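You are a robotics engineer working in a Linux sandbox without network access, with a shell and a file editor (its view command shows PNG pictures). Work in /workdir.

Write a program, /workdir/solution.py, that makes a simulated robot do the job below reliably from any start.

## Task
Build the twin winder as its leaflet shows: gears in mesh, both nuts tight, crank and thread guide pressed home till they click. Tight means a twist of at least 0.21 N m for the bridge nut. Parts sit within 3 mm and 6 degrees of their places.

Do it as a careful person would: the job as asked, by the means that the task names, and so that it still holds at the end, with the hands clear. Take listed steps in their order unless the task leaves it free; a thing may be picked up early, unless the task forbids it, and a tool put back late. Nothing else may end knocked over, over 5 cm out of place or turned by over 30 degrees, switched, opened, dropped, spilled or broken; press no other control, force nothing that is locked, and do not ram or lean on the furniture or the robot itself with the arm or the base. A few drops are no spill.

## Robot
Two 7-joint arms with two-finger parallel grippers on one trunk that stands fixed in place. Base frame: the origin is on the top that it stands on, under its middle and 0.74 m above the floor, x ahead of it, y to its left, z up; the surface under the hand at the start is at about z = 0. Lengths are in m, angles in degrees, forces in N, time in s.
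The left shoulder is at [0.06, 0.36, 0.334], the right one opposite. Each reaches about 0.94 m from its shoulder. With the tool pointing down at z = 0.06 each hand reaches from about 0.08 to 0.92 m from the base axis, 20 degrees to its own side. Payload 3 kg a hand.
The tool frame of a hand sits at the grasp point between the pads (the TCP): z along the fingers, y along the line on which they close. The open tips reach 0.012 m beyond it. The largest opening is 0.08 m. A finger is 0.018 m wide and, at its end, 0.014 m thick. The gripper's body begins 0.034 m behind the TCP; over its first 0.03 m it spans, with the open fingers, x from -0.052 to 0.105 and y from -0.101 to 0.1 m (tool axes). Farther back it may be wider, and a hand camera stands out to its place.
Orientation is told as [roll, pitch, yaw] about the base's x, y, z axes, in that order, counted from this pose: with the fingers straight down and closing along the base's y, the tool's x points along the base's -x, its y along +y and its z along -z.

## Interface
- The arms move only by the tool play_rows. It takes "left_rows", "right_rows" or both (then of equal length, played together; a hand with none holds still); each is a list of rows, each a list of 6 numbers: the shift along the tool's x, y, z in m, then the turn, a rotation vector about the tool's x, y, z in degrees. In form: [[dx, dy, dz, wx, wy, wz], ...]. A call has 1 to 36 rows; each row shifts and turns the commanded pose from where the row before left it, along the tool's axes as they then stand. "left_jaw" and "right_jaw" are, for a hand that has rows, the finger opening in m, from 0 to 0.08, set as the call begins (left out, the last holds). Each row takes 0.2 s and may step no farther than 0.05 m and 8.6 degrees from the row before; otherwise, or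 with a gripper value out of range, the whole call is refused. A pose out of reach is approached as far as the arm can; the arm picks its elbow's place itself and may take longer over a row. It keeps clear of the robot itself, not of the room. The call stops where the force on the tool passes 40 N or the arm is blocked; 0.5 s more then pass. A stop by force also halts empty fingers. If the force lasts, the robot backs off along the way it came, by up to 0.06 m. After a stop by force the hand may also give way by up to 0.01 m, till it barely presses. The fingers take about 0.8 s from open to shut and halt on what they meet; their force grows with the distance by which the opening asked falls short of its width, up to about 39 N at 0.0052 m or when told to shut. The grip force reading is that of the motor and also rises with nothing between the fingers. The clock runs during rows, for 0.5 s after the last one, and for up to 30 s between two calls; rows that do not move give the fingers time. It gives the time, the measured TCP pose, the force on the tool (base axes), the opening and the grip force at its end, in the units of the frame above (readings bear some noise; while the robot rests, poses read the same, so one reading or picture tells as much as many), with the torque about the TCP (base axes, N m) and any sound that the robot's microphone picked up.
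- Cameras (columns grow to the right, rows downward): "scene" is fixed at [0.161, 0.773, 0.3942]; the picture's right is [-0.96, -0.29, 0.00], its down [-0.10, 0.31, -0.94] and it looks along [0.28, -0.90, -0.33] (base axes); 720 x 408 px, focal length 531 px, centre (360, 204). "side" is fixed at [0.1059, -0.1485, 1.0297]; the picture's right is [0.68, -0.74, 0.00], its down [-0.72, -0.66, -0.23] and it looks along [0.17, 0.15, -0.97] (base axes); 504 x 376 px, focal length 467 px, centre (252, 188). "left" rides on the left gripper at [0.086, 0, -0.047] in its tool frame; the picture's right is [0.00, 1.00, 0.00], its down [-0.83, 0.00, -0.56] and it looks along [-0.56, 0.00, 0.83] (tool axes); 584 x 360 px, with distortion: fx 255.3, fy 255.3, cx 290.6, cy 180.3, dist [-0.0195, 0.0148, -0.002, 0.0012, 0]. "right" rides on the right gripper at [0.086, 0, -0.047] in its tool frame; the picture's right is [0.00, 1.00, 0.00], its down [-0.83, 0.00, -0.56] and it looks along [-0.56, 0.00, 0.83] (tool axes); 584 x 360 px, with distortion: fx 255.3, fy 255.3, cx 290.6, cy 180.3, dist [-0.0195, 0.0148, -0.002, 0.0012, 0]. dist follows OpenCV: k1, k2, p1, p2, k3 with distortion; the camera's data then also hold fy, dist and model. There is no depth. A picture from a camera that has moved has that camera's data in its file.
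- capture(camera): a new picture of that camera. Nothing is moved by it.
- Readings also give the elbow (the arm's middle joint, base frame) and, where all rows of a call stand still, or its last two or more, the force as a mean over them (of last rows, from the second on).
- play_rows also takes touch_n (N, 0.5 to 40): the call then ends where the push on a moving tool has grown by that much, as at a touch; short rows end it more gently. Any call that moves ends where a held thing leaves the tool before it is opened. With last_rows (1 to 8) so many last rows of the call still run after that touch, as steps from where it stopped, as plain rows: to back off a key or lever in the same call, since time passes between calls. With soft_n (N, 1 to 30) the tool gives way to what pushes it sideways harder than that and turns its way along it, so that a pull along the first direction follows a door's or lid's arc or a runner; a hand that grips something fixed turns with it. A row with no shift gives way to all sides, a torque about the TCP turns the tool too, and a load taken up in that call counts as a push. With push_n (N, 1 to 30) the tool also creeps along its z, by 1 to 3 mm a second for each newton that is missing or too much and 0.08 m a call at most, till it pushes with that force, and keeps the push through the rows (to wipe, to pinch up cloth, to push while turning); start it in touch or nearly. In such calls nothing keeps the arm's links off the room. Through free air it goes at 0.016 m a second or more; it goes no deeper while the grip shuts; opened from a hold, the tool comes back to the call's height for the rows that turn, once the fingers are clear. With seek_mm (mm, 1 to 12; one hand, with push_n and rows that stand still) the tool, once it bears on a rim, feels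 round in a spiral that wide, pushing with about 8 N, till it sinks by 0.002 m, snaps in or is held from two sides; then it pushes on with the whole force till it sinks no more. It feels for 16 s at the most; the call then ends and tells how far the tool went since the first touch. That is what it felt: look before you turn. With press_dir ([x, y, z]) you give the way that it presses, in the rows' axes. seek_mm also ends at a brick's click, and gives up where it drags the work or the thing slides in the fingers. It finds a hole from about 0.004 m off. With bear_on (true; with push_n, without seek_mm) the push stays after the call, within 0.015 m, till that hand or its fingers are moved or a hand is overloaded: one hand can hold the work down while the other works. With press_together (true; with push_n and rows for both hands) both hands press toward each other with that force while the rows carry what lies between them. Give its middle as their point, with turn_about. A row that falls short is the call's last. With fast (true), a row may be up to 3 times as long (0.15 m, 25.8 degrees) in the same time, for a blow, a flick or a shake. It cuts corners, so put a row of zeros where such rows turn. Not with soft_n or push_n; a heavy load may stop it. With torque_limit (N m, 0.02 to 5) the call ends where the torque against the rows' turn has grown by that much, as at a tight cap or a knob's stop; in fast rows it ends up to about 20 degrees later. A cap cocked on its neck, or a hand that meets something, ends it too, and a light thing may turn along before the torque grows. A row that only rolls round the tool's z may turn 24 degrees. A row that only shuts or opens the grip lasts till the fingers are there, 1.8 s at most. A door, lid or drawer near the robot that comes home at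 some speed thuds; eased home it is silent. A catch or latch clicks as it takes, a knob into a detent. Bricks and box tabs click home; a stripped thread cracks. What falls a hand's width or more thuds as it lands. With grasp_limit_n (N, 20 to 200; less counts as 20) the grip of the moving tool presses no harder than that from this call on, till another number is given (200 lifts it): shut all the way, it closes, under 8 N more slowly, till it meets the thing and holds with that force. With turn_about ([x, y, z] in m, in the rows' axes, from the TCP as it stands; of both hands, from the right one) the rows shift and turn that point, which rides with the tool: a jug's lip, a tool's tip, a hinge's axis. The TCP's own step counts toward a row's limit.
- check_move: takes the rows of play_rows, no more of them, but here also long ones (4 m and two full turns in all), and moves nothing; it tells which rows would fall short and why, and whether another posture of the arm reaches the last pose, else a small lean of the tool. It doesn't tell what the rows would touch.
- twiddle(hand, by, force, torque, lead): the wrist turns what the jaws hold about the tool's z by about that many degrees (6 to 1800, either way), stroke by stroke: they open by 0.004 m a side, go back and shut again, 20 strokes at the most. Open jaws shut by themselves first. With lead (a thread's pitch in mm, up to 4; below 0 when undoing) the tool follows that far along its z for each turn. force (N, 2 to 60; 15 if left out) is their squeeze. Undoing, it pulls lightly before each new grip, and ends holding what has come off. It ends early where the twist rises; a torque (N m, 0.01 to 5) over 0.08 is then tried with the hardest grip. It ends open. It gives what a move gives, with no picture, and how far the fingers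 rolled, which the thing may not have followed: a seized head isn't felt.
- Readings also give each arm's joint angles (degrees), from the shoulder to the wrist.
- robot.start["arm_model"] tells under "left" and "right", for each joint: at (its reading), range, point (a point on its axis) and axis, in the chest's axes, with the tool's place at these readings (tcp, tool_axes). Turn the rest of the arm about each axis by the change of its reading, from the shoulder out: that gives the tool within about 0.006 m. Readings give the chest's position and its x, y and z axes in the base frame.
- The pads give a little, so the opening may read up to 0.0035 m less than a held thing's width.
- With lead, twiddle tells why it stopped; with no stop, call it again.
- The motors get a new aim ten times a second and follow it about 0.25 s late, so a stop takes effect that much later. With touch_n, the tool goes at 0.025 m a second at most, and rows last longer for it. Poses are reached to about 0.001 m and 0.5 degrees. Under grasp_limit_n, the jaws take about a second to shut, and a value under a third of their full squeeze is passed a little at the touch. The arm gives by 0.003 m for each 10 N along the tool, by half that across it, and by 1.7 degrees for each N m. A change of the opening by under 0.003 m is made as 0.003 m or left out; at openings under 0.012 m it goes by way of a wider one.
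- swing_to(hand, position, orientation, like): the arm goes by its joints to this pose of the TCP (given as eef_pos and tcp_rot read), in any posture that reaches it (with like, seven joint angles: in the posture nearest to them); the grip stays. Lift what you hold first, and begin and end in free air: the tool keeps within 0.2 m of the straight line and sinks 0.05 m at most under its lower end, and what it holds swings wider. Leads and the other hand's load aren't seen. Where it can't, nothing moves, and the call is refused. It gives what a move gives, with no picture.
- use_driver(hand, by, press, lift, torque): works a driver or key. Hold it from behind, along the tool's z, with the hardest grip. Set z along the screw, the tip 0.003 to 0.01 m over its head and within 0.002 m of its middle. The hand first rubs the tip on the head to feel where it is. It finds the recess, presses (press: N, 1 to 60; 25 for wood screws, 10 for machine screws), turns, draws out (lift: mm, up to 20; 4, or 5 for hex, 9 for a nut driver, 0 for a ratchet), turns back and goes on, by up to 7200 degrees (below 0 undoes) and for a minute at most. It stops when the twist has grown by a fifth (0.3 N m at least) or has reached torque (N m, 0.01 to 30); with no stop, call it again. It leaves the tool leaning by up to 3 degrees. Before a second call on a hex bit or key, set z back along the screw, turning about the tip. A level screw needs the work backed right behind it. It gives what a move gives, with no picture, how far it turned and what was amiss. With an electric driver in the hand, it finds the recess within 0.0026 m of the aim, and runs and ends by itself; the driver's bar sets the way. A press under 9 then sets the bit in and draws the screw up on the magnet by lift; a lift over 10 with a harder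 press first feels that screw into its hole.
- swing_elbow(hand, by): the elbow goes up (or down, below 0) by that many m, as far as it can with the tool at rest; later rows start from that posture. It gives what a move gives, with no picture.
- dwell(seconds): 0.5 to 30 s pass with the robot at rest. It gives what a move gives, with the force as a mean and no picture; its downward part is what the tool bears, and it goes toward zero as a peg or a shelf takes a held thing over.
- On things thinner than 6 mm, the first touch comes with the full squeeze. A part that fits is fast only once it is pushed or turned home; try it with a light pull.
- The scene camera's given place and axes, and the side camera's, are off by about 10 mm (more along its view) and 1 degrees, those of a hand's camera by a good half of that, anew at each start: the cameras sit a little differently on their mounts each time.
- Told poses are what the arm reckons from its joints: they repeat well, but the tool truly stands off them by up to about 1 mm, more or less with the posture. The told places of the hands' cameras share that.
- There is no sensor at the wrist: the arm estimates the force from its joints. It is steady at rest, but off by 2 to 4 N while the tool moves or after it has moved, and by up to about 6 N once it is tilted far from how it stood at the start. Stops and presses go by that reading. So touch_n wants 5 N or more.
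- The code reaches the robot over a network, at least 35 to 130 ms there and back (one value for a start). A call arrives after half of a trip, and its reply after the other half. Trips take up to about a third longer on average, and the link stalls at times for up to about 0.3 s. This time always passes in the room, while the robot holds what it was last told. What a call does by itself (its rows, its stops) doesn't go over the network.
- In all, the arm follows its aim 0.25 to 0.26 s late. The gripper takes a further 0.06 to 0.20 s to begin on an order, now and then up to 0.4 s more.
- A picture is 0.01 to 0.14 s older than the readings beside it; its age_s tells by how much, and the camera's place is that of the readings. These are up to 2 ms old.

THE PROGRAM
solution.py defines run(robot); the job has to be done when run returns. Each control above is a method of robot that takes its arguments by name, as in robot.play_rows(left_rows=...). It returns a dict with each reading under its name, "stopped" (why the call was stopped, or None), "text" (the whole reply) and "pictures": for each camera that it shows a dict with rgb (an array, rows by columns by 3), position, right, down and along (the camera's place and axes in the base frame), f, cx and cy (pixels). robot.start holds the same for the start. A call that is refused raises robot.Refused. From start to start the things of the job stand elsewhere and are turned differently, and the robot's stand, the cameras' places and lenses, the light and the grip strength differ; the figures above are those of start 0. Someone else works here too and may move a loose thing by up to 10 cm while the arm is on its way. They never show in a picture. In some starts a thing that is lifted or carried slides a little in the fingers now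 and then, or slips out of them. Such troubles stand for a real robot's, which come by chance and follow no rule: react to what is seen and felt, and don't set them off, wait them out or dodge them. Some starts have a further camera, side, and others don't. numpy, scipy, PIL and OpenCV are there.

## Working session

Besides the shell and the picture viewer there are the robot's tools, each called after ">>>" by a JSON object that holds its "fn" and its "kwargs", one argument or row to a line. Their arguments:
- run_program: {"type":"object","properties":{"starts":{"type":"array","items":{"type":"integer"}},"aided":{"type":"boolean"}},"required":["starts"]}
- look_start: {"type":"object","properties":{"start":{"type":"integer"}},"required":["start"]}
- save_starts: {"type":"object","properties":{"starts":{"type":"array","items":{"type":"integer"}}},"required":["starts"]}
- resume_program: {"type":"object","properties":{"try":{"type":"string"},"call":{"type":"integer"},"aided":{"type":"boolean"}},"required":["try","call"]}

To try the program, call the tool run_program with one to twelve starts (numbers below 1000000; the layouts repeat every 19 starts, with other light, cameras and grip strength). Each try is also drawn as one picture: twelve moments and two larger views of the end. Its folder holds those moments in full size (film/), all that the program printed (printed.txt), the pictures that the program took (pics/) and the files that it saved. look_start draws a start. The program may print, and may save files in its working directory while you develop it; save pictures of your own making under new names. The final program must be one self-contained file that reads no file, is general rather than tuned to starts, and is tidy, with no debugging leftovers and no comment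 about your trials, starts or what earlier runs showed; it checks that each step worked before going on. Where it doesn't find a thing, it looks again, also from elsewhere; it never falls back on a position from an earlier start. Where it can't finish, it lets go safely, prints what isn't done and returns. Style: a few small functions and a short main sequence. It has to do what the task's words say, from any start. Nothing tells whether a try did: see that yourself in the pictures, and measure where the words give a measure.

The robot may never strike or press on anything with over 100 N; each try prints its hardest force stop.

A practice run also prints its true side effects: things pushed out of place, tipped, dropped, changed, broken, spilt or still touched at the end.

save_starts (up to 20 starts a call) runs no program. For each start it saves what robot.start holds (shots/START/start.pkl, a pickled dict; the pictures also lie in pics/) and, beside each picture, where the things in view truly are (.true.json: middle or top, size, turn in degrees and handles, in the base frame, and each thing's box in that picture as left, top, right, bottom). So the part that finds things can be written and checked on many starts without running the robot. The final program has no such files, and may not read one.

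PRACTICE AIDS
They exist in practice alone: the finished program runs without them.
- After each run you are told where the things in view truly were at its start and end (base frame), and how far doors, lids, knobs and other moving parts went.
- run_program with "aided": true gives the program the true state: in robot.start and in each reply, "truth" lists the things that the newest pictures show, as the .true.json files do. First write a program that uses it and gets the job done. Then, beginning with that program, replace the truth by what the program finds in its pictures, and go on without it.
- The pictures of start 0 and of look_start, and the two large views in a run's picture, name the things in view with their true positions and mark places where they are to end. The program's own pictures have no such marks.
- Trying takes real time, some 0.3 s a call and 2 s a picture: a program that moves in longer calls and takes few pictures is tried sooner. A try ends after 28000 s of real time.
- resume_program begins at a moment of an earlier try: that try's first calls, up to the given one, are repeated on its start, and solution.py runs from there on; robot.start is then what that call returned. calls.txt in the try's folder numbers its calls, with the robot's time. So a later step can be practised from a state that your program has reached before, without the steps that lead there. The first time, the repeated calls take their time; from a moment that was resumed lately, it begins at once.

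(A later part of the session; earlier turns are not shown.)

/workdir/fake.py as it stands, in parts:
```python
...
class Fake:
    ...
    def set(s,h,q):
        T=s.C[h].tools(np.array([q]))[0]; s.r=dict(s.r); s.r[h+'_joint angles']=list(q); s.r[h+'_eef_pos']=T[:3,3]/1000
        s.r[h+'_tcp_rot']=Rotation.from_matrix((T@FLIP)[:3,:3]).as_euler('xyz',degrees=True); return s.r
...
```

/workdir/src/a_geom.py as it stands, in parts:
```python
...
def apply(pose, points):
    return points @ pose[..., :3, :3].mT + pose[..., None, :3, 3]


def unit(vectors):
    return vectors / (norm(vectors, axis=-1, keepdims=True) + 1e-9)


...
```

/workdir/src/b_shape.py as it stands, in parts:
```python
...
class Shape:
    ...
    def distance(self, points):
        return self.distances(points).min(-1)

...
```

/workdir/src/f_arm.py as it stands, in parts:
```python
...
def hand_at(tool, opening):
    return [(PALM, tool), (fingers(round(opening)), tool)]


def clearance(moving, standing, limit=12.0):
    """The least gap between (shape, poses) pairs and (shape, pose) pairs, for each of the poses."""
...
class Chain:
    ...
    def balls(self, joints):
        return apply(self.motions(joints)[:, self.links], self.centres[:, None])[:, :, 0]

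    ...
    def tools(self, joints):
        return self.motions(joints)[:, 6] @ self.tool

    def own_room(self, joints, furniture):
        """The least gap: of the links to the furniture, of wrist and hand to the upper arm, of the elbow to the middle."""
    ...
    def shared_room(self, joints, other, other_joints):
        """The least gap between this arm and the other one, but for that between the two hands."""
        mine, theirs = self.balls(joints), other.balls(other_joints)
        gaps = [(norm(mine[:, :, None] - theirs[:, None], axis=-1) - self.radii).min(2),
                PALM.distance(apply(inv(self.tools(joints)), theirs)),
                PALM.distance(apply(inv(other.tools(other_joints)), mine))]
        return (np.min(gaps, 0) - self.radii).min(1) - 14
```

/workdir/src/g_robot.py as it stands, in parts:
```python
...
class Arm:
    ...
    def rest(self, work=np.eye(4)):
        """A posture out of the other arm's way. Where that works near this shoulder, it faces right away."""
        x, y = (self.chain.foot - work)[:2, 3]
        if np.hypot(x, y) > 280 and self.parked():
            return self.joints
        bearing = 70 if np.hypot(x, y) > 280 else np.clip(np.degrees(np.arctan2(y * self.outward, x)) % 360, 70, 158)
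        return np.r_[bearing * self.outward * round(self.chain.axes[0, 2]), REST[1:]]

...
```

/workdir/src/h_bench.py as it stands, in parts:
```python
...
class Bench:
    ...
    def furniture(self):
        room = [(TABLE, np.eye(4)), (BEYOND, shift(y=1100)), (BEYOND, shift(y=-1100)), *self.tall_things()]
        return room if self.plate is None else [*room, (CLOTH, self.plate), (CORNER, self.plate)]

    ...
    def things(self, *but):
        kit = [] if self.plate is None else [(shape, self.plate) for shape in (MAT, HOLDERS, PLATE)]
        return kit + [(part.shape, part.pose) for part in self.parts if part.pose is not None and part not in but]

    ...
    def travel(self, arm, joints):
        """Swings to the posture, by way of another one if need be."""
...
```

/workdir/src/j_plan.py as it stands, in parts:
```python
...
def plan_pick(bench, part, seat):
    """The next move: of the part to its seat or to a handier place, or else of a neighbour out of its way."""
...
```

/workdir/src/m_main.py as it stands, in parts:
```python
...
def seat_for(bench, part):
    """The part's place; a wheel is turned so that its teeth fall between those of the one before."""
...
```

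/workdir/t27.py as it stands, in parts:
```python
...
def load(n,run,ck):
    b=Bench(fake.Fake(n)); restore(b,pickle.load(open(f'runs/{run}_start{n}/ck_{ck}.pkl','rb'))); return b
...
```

```bash
cd /workdir && cat src/k_hold.py src/l_seat.py src/m_main.py
```

```text
# ---------------------------------------------------------------- getting a part into the hand


def locate(bench, part, views):
    """Refines the part's pose in new views, and forgets it if they don't show the part there."""
    screens = bench.around(part.pose[:3, 3], 120, part)
    guesses = [part.pose, best_shift(part.shape, part.pose, views, 1.5 * flat_grid(7), screens)]
    score, pose = max((settle(part.shape, guess, views, screens) for guess in guesses), key=first)
    log("  locate", round(score, 2), middle_of(part.shape, pose) - middle_of(part.shape, part.pose), rotvec(inv(part.pose) @ pose))
    shot(bench, views[-1], [(part.shape, pose)], screens)
    part.last_seen, part.pose = part.pose, pose if score > 0.35 else None
    if part.pose is None:
        raise Setback(f"the {part.kind} is not where it was")


def check_hold(arm):
    if arm.gap < arm.grasp.width - 4.5:
        part, arm.load = arm.load, None
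        part.lose(arm.tool)
        raise Setback(f"the {part.kind} is not in the fingers")


def take(bench, arm, part, grasp, views=()):
    """From some way off: looks, comes in and closes the fingers on the part."""
    views = [*views, bench.view(arm)]
    arm.move(part.pose @ grasp.tool @ shift(z=-STANDOFF), jaw=grasp.opening)
    locate(bench, part, [*views, bench.view(arm)])
    tool = part.pose @ grasp.tool
    if clearance(hand_at(tool[None], grasp.opening), bench.things(part) + hand_at(arm.other.tool, arm.other.gap))[0] < -1.5:
        raise Setback(f"there is no room for the fingers at the {part.kind}")
    arm.move(tool @ shift(z=8 - STANDOFF), tool, step=5, touch_n=9)
    if norm((arm.tool - tool)[:3, 3]) > 3:
        part.pose = None
        raise Setback(f"the fingers did not get round the {part.kind}")
    arm.move(arm.aim, jaw=0, wait=2)
    arm.load, arm.grasp, part.in_hand = part, grasp, inv(arm.tool) @ part.pose
    check_hold(arm)


def withdraw(arm):
    back = arm.tool @ shift(z=-55)
    arm.move(back, hovering(back), step=20)


def release(arm):
    arm.load = None
    arm.move(arm.aim, jaw=arm.grasp.width + 7)
    withdraw(arm)


def sight_load(arm, view):
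    """Learns how the part sits in the fingers. One view tells its height poorly, so small changes of that are ignored."""
    def slid(x, _=None):
        return arm.tool @ nudge(x) @ part.in_hand

    part = arm.load
    found = fit(part.shape, [view], slid, [3, 3, 3, 1, 3, 3], [6, 4, 3, 2, 2])
    log("  free", found)
    if abs(found[2]) < 1.8:
        found = fit(part.shape, [view], slid, [3, 3, 0.1, 0.5, 2, 3], [3, 2, 2], start=found)
    part.in_hand = nudge(found) @ part.in_hand
    log("  hand", found, round(likeness(part.shape, arm.tool @ part.in_hand, [view]), 2))


def hand_over(bench, giver, handover):
    part, taker = giver.load, giver.other
    sight_load(giver, bench.view(giver))
    cost, grasp, giving, taking = handover.plan(giver, Grasp(inv(part.in_hand), giver.grasp.width))
    if cost == np.inf:
        raise Setback(f"the {part.kind} cannot be handed over")
    bench.travel(giver, giving)
    check_hold(giver)
    part.pose = giver.tool @ part.in_hand
    bench.travel(taker, taking)
    take(bench, taker, part, grasp, [bench.view(giver)])
    release(giver)
    bench.park(giver)
    part.pose = None


def carry(bench, arm, landing):
    """Takes the load to above the landing, and tells the pose that it is to have there."""
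    cost, pose, joints = landing.plan(arm, arm.grasp)
    if cost == np.inf:
        raise Setback(f"there is no room to set the {arm.load.kind} down")
    bench.travel(arm.other, arm.other.rest(pose))
    bench.travel(arm, joints)
    check_hold(arm)
    return pose


def set_down(bench, arm, landing):
    part = arm.load
    tool = carry(bench, arm, landing) @ inv(part.in_hand)
    arm.move(shift(z=20) @ tool)
    arm.move(shift(z=-5) @ tool, step=3, touch_n=5)
    part.last_seen = arm.tool
    release(arm)
    recognise(bench, look_round(bench, part.last_seen[:3, 3]))


def pick(bench, part, seat):
    """Gets the part, or what is in its way, into a hand. Tells which arm has it and for what landing."""
    part, arm, grasp, joints, goal = plan_pick(bench, part, seat)
    part.tried.append((arm, part.pose @ grasp.tool))
    bench.travel(arm.other, arm.other.rest(part.pose))
    bench.travel(arm, joints)
    take(bench, arm, part, grasp)
    part.pose = None
    arm.move(hovering(arm.aim), step=20)
    check_hold(arm)
    if isinstance(goal, Handover):
        hand_over(bench, arm, goal)
        return arm.other, goal.landing
    return arm, goal


def recover(bench):
    """Brings the hands clear and lays down what they hold."""
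    for arm in sorted(bench.arms, key=lambda arm: arm.load is not None):
        if arm.load:
            arm.load.pose = None
            arm.move(hovering(arm.tool), step=10)
            landings = mat_landings(bench, arm.load, FLIP @ inv(arm.grasp.tool))
            set_down(bench, arm, min(landings, key=lambda landing: landing.cost(arm, arm.grasp)))
        elif arm.tool[2, 3] < HOVER - 10 or norm((arm.tool - arm.other.tool)[:3, 3]) < 100:
            withdraw(arm)

# ---------------------------------------------------------------- putting a part in its place

NUT_TORQUE = 0.32
# For each try: how far to aim aside, across and along the camera's view, and by what share of a tooth to turn a wheel.
AIMS = ((0, 0, 0), (0, 0.8, 0.3), (0, -0.8, -0.3), (0.7, 0, 0.5), (-0.7, 0, 0), (0, 1.7, 0.3), (0, -1.7, -0.3))


def sight_plate(bench, view, screens=()):
    """The plate's pose as this view has it."""
    def moved(x, _=None):
        return bench.plate @ shift(*x[:2]) @ turn(z=x[2])

    found = fit(PLATE, [view], moved, [2, 2, 0.5], [5, 3, 2, 2], [*bench.things()[3:], *screens])
    log("  plate", found)
    return moved(found)


def enter(bench, arm, place, aside):
    """Lowers the load onto its mate, aiming that far aside, till it bears. Tells the tool's pose when it is home."""
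    part, entry = arm.load, arm.load.fit.entry
    arm.move(shift(z=entry + 12) @ bench.plate @ place @ inv(part.in_hand))
    check_hold(arm)
    view = bench.view(arm)
    sight_load(arm, view)
    plate = sight_plate(bench, view, [(part.shape, arm.tool @ part.in_hand)])
    shot(bench, view, [(part.shape, arm.tool @ part.in_hand), (PLATE, plate)])
    home = shift(*turn(z=yaw_of(view.pose))[:2, :2] @ aside) @ plate @ place @ inv(part.in_hand)
    log("  want", (inv(arm.told_error) @ home)[:3, 3])
    arm.move(arm.lag() @ shift(z=entry + 5) @ home, step=2.5)
    arm.move(*(arm.lag() @ shift(z=height) @ home for height in (entry + 2.5, -4)), step=2.5, touch_n=6)
    log("  height", round((arm.tool - home)[2, 3], 1))
    check_hold(arm)
    return home


def work_down(arm, push):
    held, twist = arm.tool @ arm.load.in_hand, arm.load.fit.twist
    arm.move(*(held @ turn(z=twist * side) @ inv(arm.load.in_hand) for side in (1, -1, 1, -1, 0)), step=2, wait=3, push_n=push)


def insert(bench, arm, landing):
    """Puts the load in; what is pressed later need only be started."""
    part, way = arm.load, arm.load.fit
    seat = carry(bench, arm, landing)
    for *aside, phase in AIMS:
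        pose = seat @ turn(z=phase * (part.shape.period % 360))
        home = enter(bench, arm, inv(bench.plate) @ pose, aside)
        for push in sorted({min(8, way.push), way.push}):
            if push and 1 + 2 * way.clicks < (arm.tool - home)[2, 3] < way.entry - 1.5:
                work_down(arm, push); log("  height", round((arm.tool - home)[2, 3], 1))
        check_hold(arm)
        *off, height = (arm.tool - home)[:3, 3]
        if norm(off) > 3.5:
            break
        if height < (way.entry - 2 if way.press else 2):
            part.pose = shift(z=max(0, height)) @ pose
            return
    raise Setback(f"the {part.kind} does not go in")


def height_over(part, seat):
    """How high the part stands over its seat; endless unless it is on its mate."""
    offset = middle_of(part.shape, part.pose) - middle_of(part.shape, seat)
    return offset[2] if norm(offset[:2]) < 2.5 and abs(part.pose[2, 2]) > 0.99 else np.inf


def come_over(bench, tool, opening):
    """Brings the hand at work to a little above this pose, turned as suits it. Tells the arm and the turned pose."""
    arm, tools = min(bench.arms, key=Arm.parked), spun(tool)
    bench.park(arm.other)
    tool = tools[bench.go_best(arm, np.stack([hovering(tools), tools], 1), tightness(bench, shift(z=4) @ tools, opening + 3))]
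    arm.move(shift(z=14) @ tool, jaw=opening)
    return arm, tool


def press(bench, part, seat):
    """Presses on the part with the fingertips, harder if need be, and tells whether it is home."""
    height = height_over(part, seat)
    arm, tool = come_over(bench, seat @ shift(z=part.fit.face + height + 12) @ FLIP, part.fit.gap)
    for force in (part.fit.press, part.fit.press + 7):
        arm.move(shift(z=-height - 18) @ tool, step=1.3, touch_n=force)
        log("  pressed", round((arm.tool - tool)[2, 3] + height, 1), arm.heard)
        home = abs((arm.tool - tool)[2, 3] + height) < 2.6 and (not part.fit.clicks or bench.clicked())
        if home:
            break
        arm.move(shift(z=6) @ arm.tool)
    withdraw(arm)
    return home


def tighten(bench, seat):
    """Runs the nut down till it is tight, setting the hand true again after every few strokes."""
    grip = seat @ shift(z=17) @ FLIP
    arm, tool = come_over(bench, shift(z=4) @ grip, 42)
    for _ in range(16):
        arm.move(shift(z=-4) @ tool, step=3, touch_n=9, jaw=42)
        arm.read(arm.robot.twiddle(hand=arm.side, by=480, lead=1.25, torque=NUT_TORQUE))
        if arm.reply["stopped"]:
            break
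    tight = "torque asked" in str(arm.reply["stopped"])
    withdraw(arm)
    return tight


def is_seen_home(bench, part):
    view = bench.view(min(bench.arms, key=Arm.parked))
    log("  seated", round(likeness(part.shape, part.pose, [view], bench.things(part)), 2))
    return likeness(part.shape, part.pose, [view], bench.things(part)) > 0.3

# ---------------------------------------------------------------- the job


def search_views(bench, part):
    """Sets of views: round where the part was last seen, and then of everything."""
    if part.last_seen is not None:
        yield look_round(bench, (*part.last_seen[:2, 3], MAT_TOP))
    views = look_round(bench, bench.plate[:3, 3])
    for arm in sorted(bench.arms, key=Arm.parked):
        bench.park(arm.other)
        views += tour(bench, arm)
    yield views


def search(bench, part, seat):
    """Finds a lost part, which may also have come to rest on its mate."""
    heights = np.arange(0, part.fit.entry, 0.5)[:, None] * [0, 0, 1]
    for views in search_views(bench, part):
        close, screens = closest_views(views, seat[:3, 3], 6), bench.things()
        score, pose = settle(part.shape, best_shift(part.shape.toothless, seat, close, heights, screens), close, screens)
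        log("on mate", round(score, 2), (pose - seat)[:3, 3], len(close))
        part.pose = pose if score > 0.5 and len(close) > 2 else None
        recognise(bench, views)
        if part.pose is not None:
            log("found", part.kind, P(part.pose), getattr(part, "score", 0))
            return
    raise Setback(f"the {part.kind} is not to be seen")


def seat_for(bench, part):
    """The part's place; a wheel is turned so that its teeth fall between those of the one before."""
    wheels = [other for other in bench.parts if other.fitted and "gear" in other.kind]
    if not wheels or "gear" not in part.kind:
        return bench.plate @ part.place
    teeth = (yaw_of(inv(bench.plate) @ wheels[-1].pose) - 90) / wheels[-1].shape.period
    return bench.plate @ part.place @ turn(z=part.shape.period * (0.5 - teeth) - 90)


def advance(bench, part, seat):
    """One go at the part. Tells whether it is home."""
    if part.pose is None:
        search(bench, part, seat)
    if height_over(part, seat) > (part.fit.entry - 2 if part.fit.press else 2):
        arm, landing = pick(bench, part, seat)
        if not landing.on_seat:
            set_down(bench, arm, landing)
            return False
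        insert(bench, arm, landing)
        release(arm)
    tight = part.kind != "nut" or tighten(bench, seat)
    if tight and (press(bench, part, seat) if part.fit.press else is_seen_home(bench, part)):
        part.pose = shift(z=-height_over(part, seat)) @ part.pose
        return True
    part.lose(seat)
    raise Setback(f"the {part.kind} is not home")


def install(bench, part):
    seat = seat_for(bench, part)
    bench.arms[0].heard = bench.arms[1].heard = ""
    for _ in range(8):
        try:
            recover(bench)
            part.fitted = advance(bench, part, seat)
        except Setback as setback:
            print(f"Setback: {setback}."); log("SETBACK", setback)
        if part.fitted:
            checkpoint(bench, part.kind)
            return
        if sum(arm.knocks for arm in bench.arms) > 2:
            break
    raise Setback(f"the {part.kind} could not be fitted")


def run(robot):
    bench = Bench(robot)
    try:
        survey(bench)
        for part in bench.parts:
            install(bench, part)
        print("The winder is built.")
    except (Setback, robot.Refused) as trouble:
        print(f"Stopped: {trouble}. Not done:", ", ".join(part.kind for part in bench.parts if not part.fitted))
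    with contextlib.suppress(Setback, robot.Refused):
        recover(bench)
        for arm in bench.arms:
            bench.park(arm)
```

```bash
cd /workdir && cat harness.py s_dev.py dv.py t27.py fake.py lg sm ed.py
```

```text
"dev only: logging robot proxy, checkpoints, survey cache"
from dv import *
import os,re
T0=time.time()
def short(t):
    for a,b in ((r'; the commanded pose[^|]*',''),(r'stops so far[^|]*',''),(r'the force on the tool changed by as much as was asked','touch'),(r'stopped in row (\d+) \((left|right) hand\)',r'STOP \1'),(r'the (left|right) tool went since the first touch','went')): t=re.sub(a,b,t)
    return t
class Proxy:
    def __init__(s,r): s._r=r; s.start=r.start; s.Refused=r.Refused; s.n=0; s.quiet=False
    def __getattr__(s,k):
        f=getattr(s._r,k)
        def g(**a):
            s.n+=1
            try: r=f(**a)
            except s.Refused as e: log(f'    #{s.n} {k} REFUSED',e); s.n-=1; raise
            if k=='capture': log(f'    #{s.n} capture',a['camera']); return r
            h=a.get('hand') or ('left' if 'left_rows' in a else 'right')
            o={x:(round(y,4) if isinstance(y,float) else y) for x,y in a.items() if x not in('hand','position','orientation','like','press_dir',h+'_rows')}
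            extra=short(' | '.join(l for l in r['text'].split('\n') if not re.match(r'(time|left_|right_|chest |(left|right) joints allow)',l)))
            log(f"    #{s.n} t{r['time']} w{time.time()-T0:.0f} {k[:5]} {h[0]}",o or '',np.multiply(r[h+'_eef_pos'],1000),'F',r[h+'_force'],'gap',round(r[h+'_finger_gap']*1000,1),extra[:400])
            if k=='swing_to' and abs(np.subtract(r[h+'_joint angles'],a['like'])).max()>15: log('    posture differs',np.round(a['like']),r[h+'_joint angles'])
            return r
        return g
def startno(): return int(re.search(r'start(\d+)',os.getcwd()).group(1))
def state(b):
    return dict(model=b.robot.start['arm_model'],plate=b.plate,n=b.robot.n,
      parts=[{k:v for k,v in vars(p).items() if k not in('shape','tried','place')} for p in b.parts],
      arms=[{k:(b.parts.index(v) if k=='load' and v else v) for k,v in vars(a).items() if k not in('robot','other','chain','reply')} for a in b.arms])
def restore(b,s,full=True):
    b.plate=s['plate']
    for p,d in zip(b.parts,s['parts']): vars(p).update(d); p.shape=SHAPES[p.kind]; p.fit=FITS[p.kind]
    for a,d in zip(b.arms,s['arms']):
        if full:
            vars(a).update(d); a.load=None if d['load'] is None else b.parts[d['load']]
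        else: a.mount_error,a.palette,a.told_error=d['mount_error'],d['palette'],d['told_error']; a.read(a.reply)
def checkpoint(b,name=''):
    pickle.dump(state(b),open(f'ck_{b.robot.n}.pkl','wb')); log('== CHECKPOINT',b.robot.n,name)
import dv; dv.checkpoint=checkpoint
def begin(robot,resume=None):
    r=Proxy(robot)
    if resume:
        s=pickle.load(open(f'/workdir/runs/{resume[0]}/ck_{resume[1]}.pkl','rb'))
        base=pickle.load(open('/workdir/cache/start%d.pkl'%startno(),'rb'))
        r.start={**base,**{k:v for k,v in robot.start.items()}}; r.n=s['n']; b=Bench(r); restore(b,s); return b
    os.makedirs('/workdir/cache',exist_ok=True)
    pickle.dump({k:v for k,v in robot.start.items() if k!='pictures'},open('/workdir/cache/start%d.pkl'%startno(),'wb'))
    b=Bench(r); f='/workdir/cache/survey%d.pkl'%startno()
    if os.path.exists(f): restore(b,pickle.load(open(f,'rb')),False)
    else:
        V=survey(b); pickle.dump(state(b),open(f,'wb'))
        pickle.dump({a.side:(a.mount_error,b.plate,[dict(rgb=x.rgb,lens=x.lens,told=a.told_error@x.told,screens=[p for s,p in x.screens if s is not LEAFLET]) for x in V if x.palette is a.palette]) for a in b.arms},open('survey.pkl','wb'))
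        for a in b.arms: log('mount',P(a.mount_error),a.told_error[:3,3])
        log('plate',P(b.plate))
    for p in b.parts: log('part',p.kind,None if p.pose is None else P(p.pose),round(getattr(p,'score',0),2))
    return b
import sys
sys.path.insert(0,'/workdir')
from harness import *
def run(robot):
    bench=begin(robot)
    try:
        for part in bench.parts:
            if not part.fitted: install(bench, part)
        print("The winder is built.")
    except (Setback, robot.Refused) as trouble:
        print(f"Stopped: {trouble}.")
    with contextlib.suppress(Setback, robot.Refused):
        recover(bench)
        for arm in bench.arms: bench.park(arm)
import glob,pickle,time,json,sys
exec(''.join(open(f).read() for f in sorted(glob.glob('/workdir/src/*.py'))))
from dev0 import loadpics,sheet,rect,proj
np.set_printoptions(precision=2,suppress=True,linewidth=170)
def overlay(view,items,centre=None,half=45,k=5,screens=()):
    if centre is None: x0=y0=0; im=view.rgb
    else:
        c=view.project(np.array([centre],float))[0]; x0,y0=int(c[0])-half,int(c[1])-half
        im=cv2.warpAffine(view.rgb,np.float32([[1,0,-x0],[0,1,-y0]]),(2*half,2*half))
    im=cv2.resize(im,None,fx=k,fy=k,interpolation=cv2.INTER_CUBIC)
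    for shape,pose in items:
        for u,v in outline_in(view,shape,pose,screens)[1]:
            cv2.circle(im,(int(round((u-x0+.5)*k-.5)),int(round((v-y0+.5)*k-.5))),1 if k>2 else 0,(0,255,255),-1)
    return im
def edgescore(shape,views,pose):
    s=[]
    for v in views:
        _,px,n,_=outline_in(v,shape,pose)
        if len(px):
            g=norm(sample(v.log,(px+.6*n)[None])-sample(v.log,(px-.6*n)[None]),axis=-1)[0]; s.append(np.sqrt(g))
    return np.concatenate(s).mean()
_logf=None
def log(*a):
    global _logf
    import os
    if '/runs/' in os.getcwd():
        if _logf is None or _logf.name!=os.getcwd()+'/log.txt': _logf=open(os.getcwd()+'/log.txt','a')
        print(*a,file=_logf,flush=True)
    else: print(*a)
def P(T): return np.r_[T[:3,3],rotvec(T)].round(2)
def shot(b,v,items,screens=()):
    cv2.imwrite(f'm{b.robot.n}.jpg',overlay(v,items,k=2,screens=screens)[...,::-1],[cv2.IMWRITE_JPEG_QUALITY,92])
from harness import *
import fake
def load(n,run,ck):
    b=Bench(fake.Fake(n)); restore(b,pickle.load(open(f'runs/{run}_start{n}/ck_{ck}.pkl','rb'))); return b
if __name__=='__main__':
  b=load(0,'022',212); p=b.parts[10]
  for x,yaw,z in ((469.25,0,19),(469.25,180,19),(475,3,19),(482,0,19),(455,8,19),(450,0,9),(465,0,9)):
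    p.pose=shift(x,-19.6,z)@turn(z=yaw)
    try: plan_pick(b,p,b.plate@p.place)
    except Setback as e: print(x,yaw,z,e)
  b=load(15,'022',94); p=b.parts[1]; p.pose=nudge([316.8,-30.19,26.8,84.12,68.61,-49.41]); print(middle_of(p.shape,p.pose),tilt_of(p.pose))
  try: plan_pick(b,p,b.plate@p.place)
  except Setback as e: print(e)
"offline stand-in for the robot: kinematics only"
from dv import *
class Fake:
    class Refused(Exception): pass
    def __init__(s,n=0):
        s.start=pickle.load(open(f'/workdir/shots/{n}/start.pkl','rb')); s.r=dict(s.start); s.verbose=True
        s.C={h:Arm(s,h).chain for h in SIDES}
    def set(s,h,q):
        T=s.C[h].tools(np.array([q]))[0]; s.r=dict(s.r); s.r[h+'_joint angles']=list(q); s.r[h+'_eef_pos']=T[:3,3]/1000
        s.r[h+'_tcp_rot']=Rotation.from_matrix((T@FLIP)[:3,:3]).as_euler('xyz',degrees=True); return s.r
    def swing_to(s,hand,position,orientation,like):
        if s.verbose: print('swing',hand,(np.array(position)*1000).astype(int),np.array(orientation).astype(int),np.array(like).astype(int))
        return s.set(hand,like)
    def capture(s,camera): return s.start
#!/bin/bash
# lg start [run] : log without captures
d=$(ls -d /workdir/runs/${2:-*}_start$1 | tail -1); echo $d; grep -v " capture " $d/log.txt | tr -s ' ' | tr -d "'"
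#!/bin/bash
# summary of a run number
for d in /workdir/runs/$1_start*; do echo "## $d $(grep -c CHECKPOINT $d/log.txt) parts, $(grep -o ' w[0-9]* ' $d/log.txt | tail -1) $(tail -1 $d/printed.txt | cut -c1-200)"; grep -n "SETBACK\|^found\|REFUSED\|by rows\|out of reach\|40 N\|^part.*None\|^part.* 0\.[0-5]" $d/log.txt | grep -v "part.*\] 0\.[6-9]\|part bar.*\] 0$" | tr -s ' ' | tr -d "'" | sed 's/it found no way.*//; s/F \[.*gap/gap/; s/(the readings.*//; s/hand out of reach, approached as far as the arm can//' | cut -c1-170; done
def sub(f,a,b):
    import glob
    if '.' not in f: f=glob.glob(f'/workdir/src/{f}_*.py')[0]
    s=open(f).read(); assert s.count(a)==1,(f,s.count(a),a); open(f,'w').write(s.replace(a,b,1))
def span(f,a,b,new):
    "replace from a up to (not including) b"
    import glob
    if '.' not in f: f=glob.glob(f'/workdir/src/{f}_*.py')[0]
    s=open(f).read(); assert s.count(a)==1,(f,s.count(a),a); i=s.index(a); j=s.index(b,i+1) if b else len(s); open(f,'w').write(s[:i]+new+s[j:])
```

```bash
cd /workdir && cat src/i_survey.py; ./sm 025
```

```text
# ---------------------------------------------------------------- finding the plate and the parts


def blue_patch(view):
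    """The mask of the largest blue area."""
    red, _, blue = cv2.split(view.log)
    blueness = blue - red - np.median(blue - red)
    mask = ndimage.binary_opening(blueness > 0.6 * np.percentile(blueness, 99), iterations=2)
    labels, _ = ndimage.label(mask)
    return ndimage.binary_fill_holes(labels == np.bincount(labels[mask], minlength=2)[1:].argmax() + 1)


def rough_plate(view):
    """Where the blue patch puts the plate, or None if it has not the plate's size."""
    points = view.on_level(np.argwhere(blue_patch(view).T), PLATE_TOP)
    centre, sides, angle = cv2.minAreaRect(points[:, :2].astype(np.float32))
    if np.allclose(sorted(sides), (120, 240), atol=40):
        return shift(*centre) @ turn(z=wrapped(angle + 90 * (sides[0] > sides[1]), 180))
    return None


def find_plate(bench):
    for (x, y), arm in itertools.product(((330, 0), (330, 200), (500, 0), (500, 200)), bench.arms):
        bench.park(arm.other)
        bench.plate = rough_plate(bench.look(arm, (x, y * arm.outward, 0), 450, -60 * arm.outward))
        if bench.plate is not None:
            return
    raise Setback("the base plate is not to be seen")


def mat_colour(views, plate):
    points = np.array([(x, y, MAT_TOP) for x in range(-135, 150, 20) for y in range(-340, 350, 20)])
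    points = apply(plate, points[HOLDERS.distance(points) > 15])
    return np.median(np.vstack([sample(view.log, view.project(points)[None])[0][view.shows(points)] for view in views]), 0)


def calibrate(bench, arm):
    """Learns from views of the plate how the arm's camera sits on its mount and how it shows colours."""
    def plate_as_seen(x, view):
        return view.told @ inv(view.told @ nudge(x[:6])) @ level @ nudge(x[6:])

    looks = ((-170, 250, 34), (-140, 230, 10), (-110, 330, 58), (-80, 240, 34), (-50, 230, 8), (-10, 320, 55),
             (25, 230, 12), (70, 250, 34))
    views = [bench.look(arm, bench.plate[:3, 3], distance, bearing * arm.outward, slant) for bearing, distance, slant in looks]
    level = shift(*bench.plate[:2, 3]) @ turn(z=yaw_of(bench.plate))
    patches = [view.blurred(np.dstack(3 * [blue_patch(view)]).astype(np.float32)) for view in views if view.pose[2, 2] > -0.92]
    spread = [5, 5, 15, 0.7, 0.7, 0.7, 20, 20, 1.5, 0.05, 0.05, 3]
    found = fit(PLATE, patches, plate_as_seen, spread, [40, 30, 20, 12, 8])
    found = fit(PLATE, views, plate_as_seen, spread, [10, 8, 6, 5, 4, 3, 3, 2, 2, 2], start=found)
    seen = level @ nudge(found[6:])
    if arm.other.palette is None:
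        bench.plate = shift(*seen[:2, 3]) @ turn(z=yaw_of(seen))
    arm.mount_error, arm.told_error = nudge(found[:6]), shift(*(bench.plate - seen)[:3, 3])
    arm.palette = palette_for(mat_colour(views, bench.plate))
    arm.read(arm.reply)
    for view in views:
        view.correct(arm)
    return views


def tour(bench, arm):
    """Views of the table from all round, as far as this arm gives them."""
    views = []
    for x, y, bearing in ((-130, -100, -150), (-170, -250, -130), (60, -250, -70), (100, 0, -30), (110, 250, 10),
                          (20, 330, 90), (-60, 400, 170), (-150, 200, -170), (-60, 170, -100)):
        point = (bench.plate[0, 3] + x, bench.plate[1, 3] / 2 + y * arm.outward - 30, 0)
        with contextlib.suppress(Setback):
            views.append(bench.look(arm, point, 310, bearing * arm.outward))
    return views


def middle_of(shape, pose):
    return apply(pose, shape.middle[None])[0]


def refit(shape, pose, views, reaches, screens):
    pivot = shift(*middle_of(shape, pose))
    spread = [4, 4, 0.3, 0.1, 0.1, 10] if tilt_of(pose) % 179 < 1.1 else [4, 4, 3, 15, 15, 15]
    found = fit(shape, views, lambda x, _: pivot @ nudge(x) @ inv(pivot) @ pose, spread, reaches, screens)
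    return pivot @ nudge(found) @ inv(pivot) @ pose


def settle(shape, pose, views, screens):
    """A resting part's pose, refined on the pictures' edges, after its likeness."""
    if shape.near_misses:
        pose = max((pose @ turn(z=yaw) for yaw in (0, *shape.near_misses)),
                   key=lambda turned: likeness(shape, turned, views[:3], screens))
    pose = refit(shape, pose, views, [3, 2.5, 2, 1.5], screens)
    return likeness(shape, pose, views, screens), pose


def shake_down(shape, pose, views, screens, tries):
    """The best pose that the part settles to from this one and from some near it."""
    random, blurred = np.random.default_rng(0), [view.blurred() for view in views]
    best = settle(shape, pose, views, screens)
    for shake in random.normal(0, [2, 2, 1, 12, 12, 20], (tries, 6)) * (np.arange(tries) > 0)[:, None]:
        pivot = shift(*apply(best[1], shape.centre)[0])
        pose = refit(shape.toothless, pivot @ nudge(shake) @ inv(pivot) @ best[1], blurred, [10, 8, 6, 4], screens)
        best = max(best, settle(shape, pose, views, screens), key=first)
        if best[0] > 0.7:
            break
    return best


def turns_at(shape, tilt):
    """Sets of ways in which the shape may lie at this tilt, each set going once round the vertical."""
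    yaws = range(0, 360 if tilt % 180 or shape.period > 90 else 1, 15 if shape.size < 100 else 4)
    rolls = range(0, 360 if tilt % 180 and shape.period > 90 else 1, 90)
    return [np.array([turn(z=yaw) @ turn(y=tilt) @ turn(z=roll) for yaw in yaws]) for roll in rolls]


def sightings(bench, shape, cloud, views, tilts):
    """For each lump of its paint that nothing known explains: how well the shape fits there, and its pose."""
    for place in cloud.lumps(shape.paints[0], min(shape.radius[0], 25)):
        close, known = closest_views(views, place, 6), bench.around(place, 70)
        astray = MAT.distance(apply(inv(bench.plate), place[None]))[0] > 160 or place[2] > 60
        if astray or len(close) < 2 or bench.around(place, 2):
            continue
        guesses = [cloud.best_pose(shape, place, turns) for tilt in tilts for turns in turns_at(shape, tilt)]
        found = []
        for _, pose in sorted((guess for guess in guesses if guess[0] > 0.22), key=first)[-3:]:
            offsets = 1.5 * flat_grid(6)
            offsets[:, 2] = cloud.rise(apply(pose, shape.rims[:, :3]) + offsets[:, None])
            found.append(shake_down(shape, best_shift(shape.toothless, pose, close, offsets, known), close, known, 1))
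        if found:
            score, pose = max(found, key=first)
            yield shake_down(shape, pose, close, known, 10) if 0.33 < score < 0.7 and any(tilts) else (score, pose)


def recognise(bench, views):
    """Finds the parts whose poses are not known: those that stand upright first, as most do."""
    cloud, found = PaintCloud(views, bench.ground), []
    for tilts, least in (([0], 0.6), ([25, 45, 70, 90, 105, 120, 145, 180], 0.48)):
        for shape in dict.fromkeys(part.shape for part in bench.parts if part.pose is None):
            found += [(*sighting, shape) for sighting in sightings(bench, shape, cloud, views, tilts)]
        for score, pose, shape in sorted(found, key=first, reverse=True):
            missing = [part for part in bench.parts if part.pose is None and part.shape is shape]
            if missing and score > least and clearance([(shape, pose[None])], bench.things()[3:])[0] > -3:
                missing[0].pose = pose; missing[0].score = score
    return found


def survey(bench):
    find_plate(bench)
    views = []
    for arm in bench.arms:
        bench.park(arm.other)
        views += calibrate(bench, arm) + tour(bench, arm)
    bar = next(part for part in bench.parts if part.kind == "bar")
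    sleepers = bench.plate @ shift(125, 0, 19)
    score, pose = settle(bar.shape, sleepers, closest_views(views, sleepers[:3, 3], 6), [])
    bar.pose = pose if score > 0.6 else None
    recognise(bench, views)
    return views


def look_round(bench, point):
    """Views of the point from all sides, by the arm that is at work or else by the other."""
    views = []
    for arm in sorted(bench.arms, key=Arm.parked):
        if len(views) < 4:
            bench.travel(arm.other, arm.other.rest(shift(*point)))
            for bearing in range(-160, 180, 60):
                with contextlib.suppress(Setback):
                    views.append(bench.look(arm, point, 250, bearing * arm.outward, 28))
    return views
## /workdir/runs/025_start0 5 parts,  w729  Stopped: the idler gear could not be fitted.
238:SETBACK the idler gear does not go in
279:SETBACK the idler gear is not in the fingers
284: #170 t335.0 w700 play_ r [333.2 293.4 150.6] gap 38.3 right : row 4 (row 4: the arm is stretched; short by 0.005 m and 5.0 degrees)
285: #171 t336.7 w702 play_ r {touch_n: 5} [330.8 289.6 148.6] gap 38.3 right : row 6 (row 6: the arm is stretched; short by 0.003 m and 2.0 degrees)
287: #173 t338.4 w705 play_ r [330.7 289.6 150.5] gap 45.2 right : row 1 (row 1: the arm is stretched; short by 0.017 m and 0.0 degrees)
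289:SETBACK the right arm found no way
290: #175 t341.6 w709 play_ r [330.7 289.4 152.3] gap 45.2 right : row 1 (row 1: the arm is stretched; short by 0.017 m and 0.0 degrees)
292:SETBACK the right arm found no way
293: #177 t344.6 w713 play_ r [330.5 289.4 154.7] gap 45.2 right : row 1 (row 1: the arm is stretched; short by 0.017 m and 0.0 degrees)
295:SETBACK the right arm found no way
296: #179 t347.4 w716 play_ r [330.4 289.4 156.5] gap 45.2 right : row 1 (row 1: the arm is stretched; short by 0.017 m and 0.0 degrees)
298:SETBACK the right arm found no way
299: #181 t349.9 w721 play_ r [330.4 289.4 158.4] gap 45.2 right : row 1 (row 1: the arm is stretched; short by 0.017 m and 0.0 degrees)
301:SETBACK the right arm found no way
302: #183 t353.1 w725 play_ r [330.4 289.1 161.2] gap 45.2 right : row 1 (row 1: the arm is stretched; short by 0.015 m and 0.0 degrees)
304:SETBACK the right arm found no way
305: #185 t355.7 w729 play_ r [330.4 289. 163.4] gap 45.2 right : row 1 (row 1: the arm is stretched; short by 0.017 m and 0.0 degrees)
## /workdir/runs/025_start1 19 parts,  w4493  The winder is built.
263:SETBACK the right arm found no way
274: #186 swing_to REFUSED 
342:SETBACK the left arm found no way
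345: #228 swing_to REFUSED 
346: #228 swing_to REFUSED 
347:SETBACK the left arm found no way
350: #229 swing_to REFUSED 
526: #356 t1227.7 w3651 play_ l {touch_n: 9, left_jaw: 0.042} [ 268.7 -169.9 81.8] gap 41.8 left : row 8 (row 8: joint 7 at its end (1 is at the shoulder); short by 0.0 m
735: #494 swing_to REFUSED 
750: #506 swing_to REFUSED 
## /workdir/runs/025_start11 11 parts,  w2661  Stopped: the nut could not be fitted.
146: #108 t211.1 w428 play_ r {touch_n: 28} [267.5 -89.8 45.3] gap 0.0 | STOP 13: the force on the tool passed its limit at 40 N 
159:SETBACK the bush is not in the fingers
174:found bush [294.85 98.59 9. -0. -0. 0.01] 0.8729720962135501
253: #188 swing_to REFUSED 
344:SETBACK the left arm found no way
346:SETBACK the left arm found no way
348:SETBACK the left arm found no way
361:SETBACK the idler gear cannot be handed over
621: #432 t905.8 w1637 play_ l {touch_n: 9, left_jaw: 0.042} [265.9 29.8 79.3] gap 41.8 left : row 14 (row 14: joint 7 at its end (1 is at the shoulder); short by 0.0 m a
624:SETBACK the nut is not home
669: #478 swing_to REFUSED 
670: #478 swing_to REFUSED 
671: #478 swing_to REFUSED 
672: #478 swing_to REFUSED 
689:SETBACK the nut is not to be seen
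754:SETBACK the nut is not to be seen
819:SETBACK the nut is not to be seen
884:SETBACK the nut is not to be seen
949:SETBACK the nut is not to be seen
1014:SETBACK the nut is not to be seen
1079:SETBACK the nut is not to be seen
## /workdir/runs/025_start16 19 parts,  w3491  The winder is built.
172: #93 t181.7 w479 play_ l {touch_n: 28} [268.5 -18.3 45.5] gap 0.0 | STOP 15: the force on the tool passed its limit at 40 N 
445:SETBACK the right arm found no way
530: #340 swing_to REFUSED 
654:SETBACK the right arm found no way
690:SETBACK the right arm found no way
737: #502 swing_to REFUSED 
## /workdir/runs/025_start17 9 parts,  w1008  Stopped: the spacer could not be fitted.
341: #222 swing_to REFUSED 
342:SETBACK the left arm found no way
344: #222 swing_to REFUSED 
345:SETBACK the left arm found no way
347: #222 swing_to REFUSED 
348:SETBACK the left arm found no way
406: #260 swing_to REFUSED 
407:SETBACK the left arm found no way
410: #261 swing_to REFUSED 
411:SETBACK the left arm found no way
414:SETBACK the left arm found no way
417:SETBACK the left arm found no way
420:SETBACK the left arm found no way
423: #265 swing_to REFUSED 
424:SETBACK the left arm found no way
427:SETBACK the left arm found no way
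430: #267 swing_to REFUSED 
431:SETBACK the left arm found no way
## /workdir/runs/025_start18 11 parts,  w2117  Stopped: the nut could not be fitted.
74:SETBACK the bush is not in the fingers
89:found bush [297.93 190.08 8.86 -0. 0. 0.01] 0.8292004305136815
301:SETBACK the right arm found no way
303:SETBACK the right arm found no way
305:SETBACK the right arm found no way
307:SETBACK the right arm found no way
309:SETBACK the right arm found no way
311:SETBACK the right arm found no way
313:SETBACK the right arm found no way
424:SETBACK the nut is not home
488:SETBACK the nut is not to be seen
552:SETBACK the nut is not to be seen
616:SETBACK the nut is not to be seen
680:SETBACK the nut is not to be seen
744:SETBACK the nut is not to be seen
808:SETBACK the nut is not to be seen
872:SETBACK the nut is not to be seen
## /workdir/runs/025_start3 19 parts,  w3790  The winder is built.
358:SETBACK the spindle gear does not go in
436: #280 swing_to REFUSED 
437:SETBACK the left arm found no way
439:SETBACK the left arm found no way
441: #280 swing_to REFUSED 
708: #471 swing_to REFUSED 
819:SETBACK the right arm found no way
847:SETBACK the crank is not in the fingers
863:found crank [ 443.48 267.31 18.89 43.34 -101.48 -103.42] 0.7148347685034233
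903:SETBACK the left arm found no way
## /workdir/runs/025_start4 19 parts,  w3450  The winder is built.
163:SETBACK the bush is not in the fingers
178:found bush [425.6 182.27 9.13 -0. -0. 0. ] 0.8401236876461267
340:SETBACK the left arm found no way
342: #233 swing_to REFUSED 
343:SETBACK the left arm found no way
345: #233 swing_to REFUSED 
519:SETBACK the guide is not in the fingers
534:found guide [ 279.49 -360.85 15.74 -3.87 86.19 10.75] 0.7027165694919055
538:SETBACK the right arm found no way
540:SETBACK the right arm found no way
659:SETBACK the green bobbin is out of reach
674:found green bobbin [ 177.8 -315.31 17.83 0.48 152.91 -0.32] 0.8150616360745373
731:SETBACK the right arm found no way
733:SETBACK the right arm found no way
744:SETBACK the crank is not in the fingers
763:found crank [ 577.29 -319.73 0.33 -0. -0. 130.28] 0.7955624990578009
## /workdir/runs/025_start5 9 parts,  w1210  Stopped: the spacer could not be fitted.
84:part big gear None 0
209: #143 t288.7 w662 play_ l {touch_n: 28} [ 268.8 -110.5 46. ] gap 0.0 | STOP 19: the force on the tool passed its limit at 40 N 
272:SETBACK the left arm found no way
275:SETBACK the left arm found no way
278: #185 swing_to REFUSED 
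279: #185 swing_to REFUSED 
280:SETBACK the left arm found no way
283: #186 swing_to REFUSED 
385:found big gear [ 178.23 -100.64 10.69 -34.37 10.97 157.49] 0.6976818038801705
481:SETBACK out of the right arms reach
482:SETBACK out of the right arms reach
483:SETBACK out of the right arms reach
484:SETBACK out of the right arms reach
485:SETBACK out of the right arms reach
486:SETBACK out of the right arms reach
487:SETBACK out of the right arms reach
488:SETBACK out of the right arms reach
## /workdir/runs/025_start6 19 parts,  w3315  The winder is built.
82:part spindle gear [498.72 222.26 14.8 -25.11 95.54 -3.97] 0.58
353:SETBACK the left arm found no way
688:SETBACK the right arm found no way
721:SETBACK the right arm found no way
753: #525 swing_to REFUSED 
```

```bash
cd /workdir && grep -h "REFUSED" runs/025_start*/log.txt | sed 's/.*REFUSED//' | sort | uniq -c; ./lg 5 025 | sed -n '175,215p' | cut -c1-230
```

```text
     29  it found no way there; nothing moved
 #153 t309.4 w694 play_ l [269. -70.7 64.3] F [1.9, 2.0, 0.1] gap 14.6 
 free [-0.06 -0.06 0. -0.05 -0.37 -0.13]
 hand [-0.2 -0.02 -0. -0.01 -0.22 -0.14] 0.64
 plate [ 0.17 0.45 -0.12]
 want [268.75 -69.28 42.23]
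 #155 t310.8 w697 play_ l [268.6 -69.3 57.1] F [0.2, -1.1, -0.7] gap 14.6 
 #156 t312.3 w701 play_ l {touch_n: 6} [269. -69. 50.] F [1.1, -0.8, -1.1] gap 14.6 | STOP 5: touch
 height 7.8
 #157 t317.7 w724 play_ l {push_n: 8} [268.7 -69.5 45.2] F [-0.9, 1.4, 8.1] gap 14.6 
 height 3.0
 #158 t323.1 w750 play_ l {push_n: 20} [269.3 -71.1 39.3] F [-1.5, 1.2, 20.4] gap 14.6 
 height -2.9
 #159 t325.0 w759 play_ l {left_jaw: 0.023} [269.3 -71.1 39.4] F [2.0, -0.1, -0.2] gap 22.6 
 #160 t327.2 w762 play_ l [273.7 -83.3 167.1] F [0.1, 0.6, -1.3] gap 22.6 
 #161 t328.6 w763 swing l [268.7 -68.8 175.5] F [1.1, -0.4, -0.3] gap 22.6 
 #162 t331.4 w766 play_ l {left_jaw: 0.0} [268.3 -68.6 58.6] F [0.7, -0.2, 1.4] gap 0.0 
 #163 t335.8 w778 play_ l {touch_n: 28} [268.1 -68.2 45.5] F [0.1, 0.2, 1.2] gap 0.0 | STOP 19: touch
 pressed 1.4 
 #164 t337.8 w781 play_ l [267.8 -67.7 174. ] F [0.3, 0.0, -1.5] gap 0.0 
== CHECKPOINT 164 bush
plan spindle gear [202. 176. 9.] 0 seat 0 4.0 right slant 14 14 at [ 0. 1. 39.] 29 [ 73 21 0 111 5 61 14]
 #165 t347.3 w791 swing l [-207.2 706.3 232.1] F [1.4, 0.4, 0.8] gap 0.0 
 #166 t350.1 w794 swing r [ 534.6 -344.8 366.4] F [-0.2, -3.7, -2.1] gap 80.0 
 #167 t352.9 w796 swing r [207.2 184.7 174.4] F [0.3, -1.5, -1.0] gap 80.0 
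 #169 t355.4 w798 play_ r {right_jaw: 0.029} [207.6 184.3 84. ] F [0.9, -1.6, 0.7] gap 29.1 
 locate 0.8 [0.78 0.06 0.01] [ 0. 0. -0.56]
 #171 t358.1 w801 play_ r {touch_n: 9} [203.6 176.3 46.7] F [0.1, -1.6, 0.0] gap 29.1 
 #172 t359.6 w804 play_ r {right_jaw: 0.0} [203.6 176.3 46.7] F [-0.1, -1.9, 0.4] gap 14.6 
 #173 t361.6 w808 play_ r [203.6 175.9 174. ] F [-3.1, -1.7, -0.2] gap 14.6 
 #174 t363.9 w811 swing r [ 269.4 -169.9 175.4] F [0.6, -0.7, -3.1] gap 14.6 
 #175 t366.3 w815 play_ r [ 269.3 -169.7 82.7] F [-1.1, -0.9, -1.1] gap 14.6 
 free [ 0.19 -0.79 -0.29 -0.04 0.44 -0.19]
 hand [-0.27 -0.79 -0. -0. 0.39 0.03] 0.65
 plate [-0.18 -0.1 0.1 ]
 want [ 268.62 -169.74 57.05]
 #177 t367.7 w817 play_ r [ 268.6 -169.5 76.1] F [-1.9, -1.2, 0.6] gap 14.6 
 #178 t370.6 w823 play_ r {touch_n: 6} [ 268.7 -170.1 57.2] F [-1.6, -2.2, 1.9] gap 14.6 | STOP 11: touch
 height 0.2
 #179 t372.1 w826 play_ r {right_jaw: 0.022} [ 268.7 -170.1 57.1] F [-1.7, -1.7, 1.5] gap 21.7 
 #180 t374.1 w827 play_ r [ 276.6 -159.1 174.6] F [0.5, -0.8, -1.1] gap 21.7 
 seated 0.77
```

```bash
cd /workdir && cat > t29.py <<'E'
from t27 import *
def why(b,arm,s,e):
    J=np.linspace(s,e,24); T=arm.chain.tools(J)
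    mv=hand_at(T,arm.gap)+([(arm.load.shape,T@arm.load.in_hand)] if arm.load else [])
    names={id(v):k for k,v in globals().items() if isinstance(v,Shape)}
    out=[]
    for sh,p in b.furniture():
        g=(sh.distance(apply(inv(p),arm.chain.balls(J)[:,7:]))-arm.chain.radii[7:]); 
        if g.min()<1: out.append(('link',names.get(id(sh)),g.min().round(),np.unravel_index(g.argmin(),g.shape)))
    for sh,p in b.furniture()+b.things(arm.load)+hand_at(arm.other.tool,arm.other.gap):
        c=clearance(mv,[(sh,p)])
        if c.min()<5: out.append(('hand',names.get(id(sh)),c.min().round(),int(c.argmin())))
    r=arm.chain.own_room(J,[]); 
    if r.min()<1: out.append(('own',r.min().round(),int(r.argmin())))
    r=arm.chain.shared_room(J,arm.other.chain,np.atleast_2d(arm.other.joints))
    if r.min()<1: out.append(('shared',r.min().round(),int(r.argmin())))
    p=T[:,:3,3]; d=unit(p[-1]-p[0]); dev=norm(np.cross(p-p[0],d),axis=1).max(); sink=min(p[0,2],p[-1,2])-p[:,2].min()
    return out,int(dev),int(sink)
if __name__=='__main__':
  b=load(5,'025',181); a=b.arms[0]
  print(P(b.plate)); 
  for x in b.arms: print(x.joints,x.tool[:3,3]); 
  print(a.chain.range.T)
  p=[p for p in b.parts if not p.fitted][0]
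  part,arm,g,j,goal=plan_pick(b,p,seat_for(b,p))
  b.robot.set('left',b.arms[0].joints); b.robot.set('right',b.arms[1].joints)
  b.travel(arm.other,arm.other.rest(part.pose))
  print(why(b,arm,arm.joints,j))
  halfway=(arm.joints+j)/2
  for lean in (12,-14,25):
    for q in (halfway,j,arm.joints,0*j):
      v=np.array([q[0] + q[2], lean, 0, 115 - lean, 0, 65, halfway[6]])
      print(v.round(),arm.chain.tools(v[None])[0,:3,3].round(),why(b,arm,arm.joints,v),why(b,arm,v,j))
E
export OMP_NUM_THREADS=1 OPENBLAS_NUM_THREADS=1; python t29.py 2>&1 | sed 's/np.float64//g; s/np.int64//g'
```

```text
[ 290.48 -120.43    0.      0.      0.      0.21]
[-128.9   -8.     1.2  142.9    0.4   50.2   -0.5] [-207.2   706.3   233.02]
[ 39.8 -20.    4.2 163.9  -0.3  50.5  -7.6] [ 276.9  -159.23  174.91]
[[-164.  -99. -164.    6. -164.  -33. -209.]
 [ 164.   99.  164.  174.  164.  179.  119.]]
plan idler gear [ 97. -94.   0.] 0 seat 0 2.0 left slant 7 7 at [ 0. -0. 39.] 29 [  63    3   21  139    1   44 -164]
swing right [   0 -792  231] [  0   5 -97] [-97  -8   0 143   0  50   0]
([('hand', 'BEYOND', (-4.0), 4)], 575, 0)
[-22.  12.   0. 103.   0.  65. -82.] [634. 588. 332.] ([('link', 'BEYOND', (-41.0), ((10), (8))), ('hand', 'BEYOND', (-80.0), 12)], 225, 0) ([], 233, 0)
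[ 84.  12.   0. 103.   0.  65. -82.] [ 119. -254.  332.] ([('link', 'BEYOND', (-5.0), ((5), (8))), ('hand', 'BEYOND', (-34.0), 5), ('shared', (-73.0), 23)], 679, 0) ([('shared', (-73.0), 0)], 10, 0)
[-128.   12.    0.  103.    0.   65.  -82.] [-318.  848.  332.] ([('link', 'BEYOND', (-0.0), ((23), (9))), ('hand', 'BEYOND', (-39.0), 23)], 1, 0) ([('link', 'BEYOND', (-114.0), ((4), (8))), ('hand', 'BEYOND', (-165.0), 4)], 701, 0)
[  0.  12.   0. 103.   0.  65. -82.] [677. 360. 332.] ([('link', 'BEYOND', (-29.0), ((8), (8))), ('hand', 'BEYOND', (-61.0), 8)], 308, 0) ([], 159, 0)
[-22. -14.   0. 129.   0.  65. -82.] [501. 535. 366.] ([('hand', 'BEYOND', (-14.0), 9)], 187, 0) ([], 198, 0)
[ 84. -14.   0. 129.   0.  65. -82.] [ 106. -112.  366.] ([('hand', 'BEYOND', (-2.0), 5)], 587, 0) ([], 11, 0)
[-128.  -14.    0.  129.    0.   65.  -82.] [-230.  735.  366.] ([], 5, 0) ([('hand', 'BEYOND', (-47.0), 4)], 608, 0)
[  0. -14.   0. 129.   0.  65. -82.] [534. 360. 366.] ([('hand', 'BEYOND', (-11.0), 8)], 260, 0) ([], 133, 0)
[-22.  25.   0.  90.   0.  65. -82.] [691. 611. 291.] ([('link', 'BEYOND', (-73.0), ((11), (8))), ('hand', 'BEYOND', (-114.0), 12)], 247, 0) ([('hand', 'LEAFLET', (-3.0), 10)], 253, 0)
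[ 84.  25.   0.  90.   0.  65. -82.] [ 125. -316.  291.] ([('link', 'BEYOND', (-20.0), ((5), (8))), ('link', 'TRUNK', (-1.0), ((23), (3))), ('hand', 'BEYOND', (-49.0), 5), ('shared', (-91.0), 23)], 722, 0) ([('link', 'TRUNK', (-1.0), ((0), (3))), ('hand', 'FOOT', (-8.0), 14), ('shared', (-96.0), 5)], 5, 0)
[-128.   25.    0.   90.    0.   65.  -82.] [-356.  897.  291.] ([('link', 'BEYOND', (-49.0), ((23), (9))), ('hand', 'BEYOND', (-88.0), 23)], 7, 0) ([('link', 'BEYOND', (-166.0), ((4), (8))), ('hand', 'BEYOND', (-200.0), 3), ('hand', 'LEAFLET', (-4.0), 16)], 742, 0)
[  0.  25.   0.  90.   0.  65. -82.] [739. 360. 291.] ([('link', 'BEYOND', (-55.0), ((9), (8))), ('hand', 'BEYOND', (-90.0), 10)], 334, 0) ([('hand', 'LEAFLET', (-12.0), 7)], 175, 0)
```

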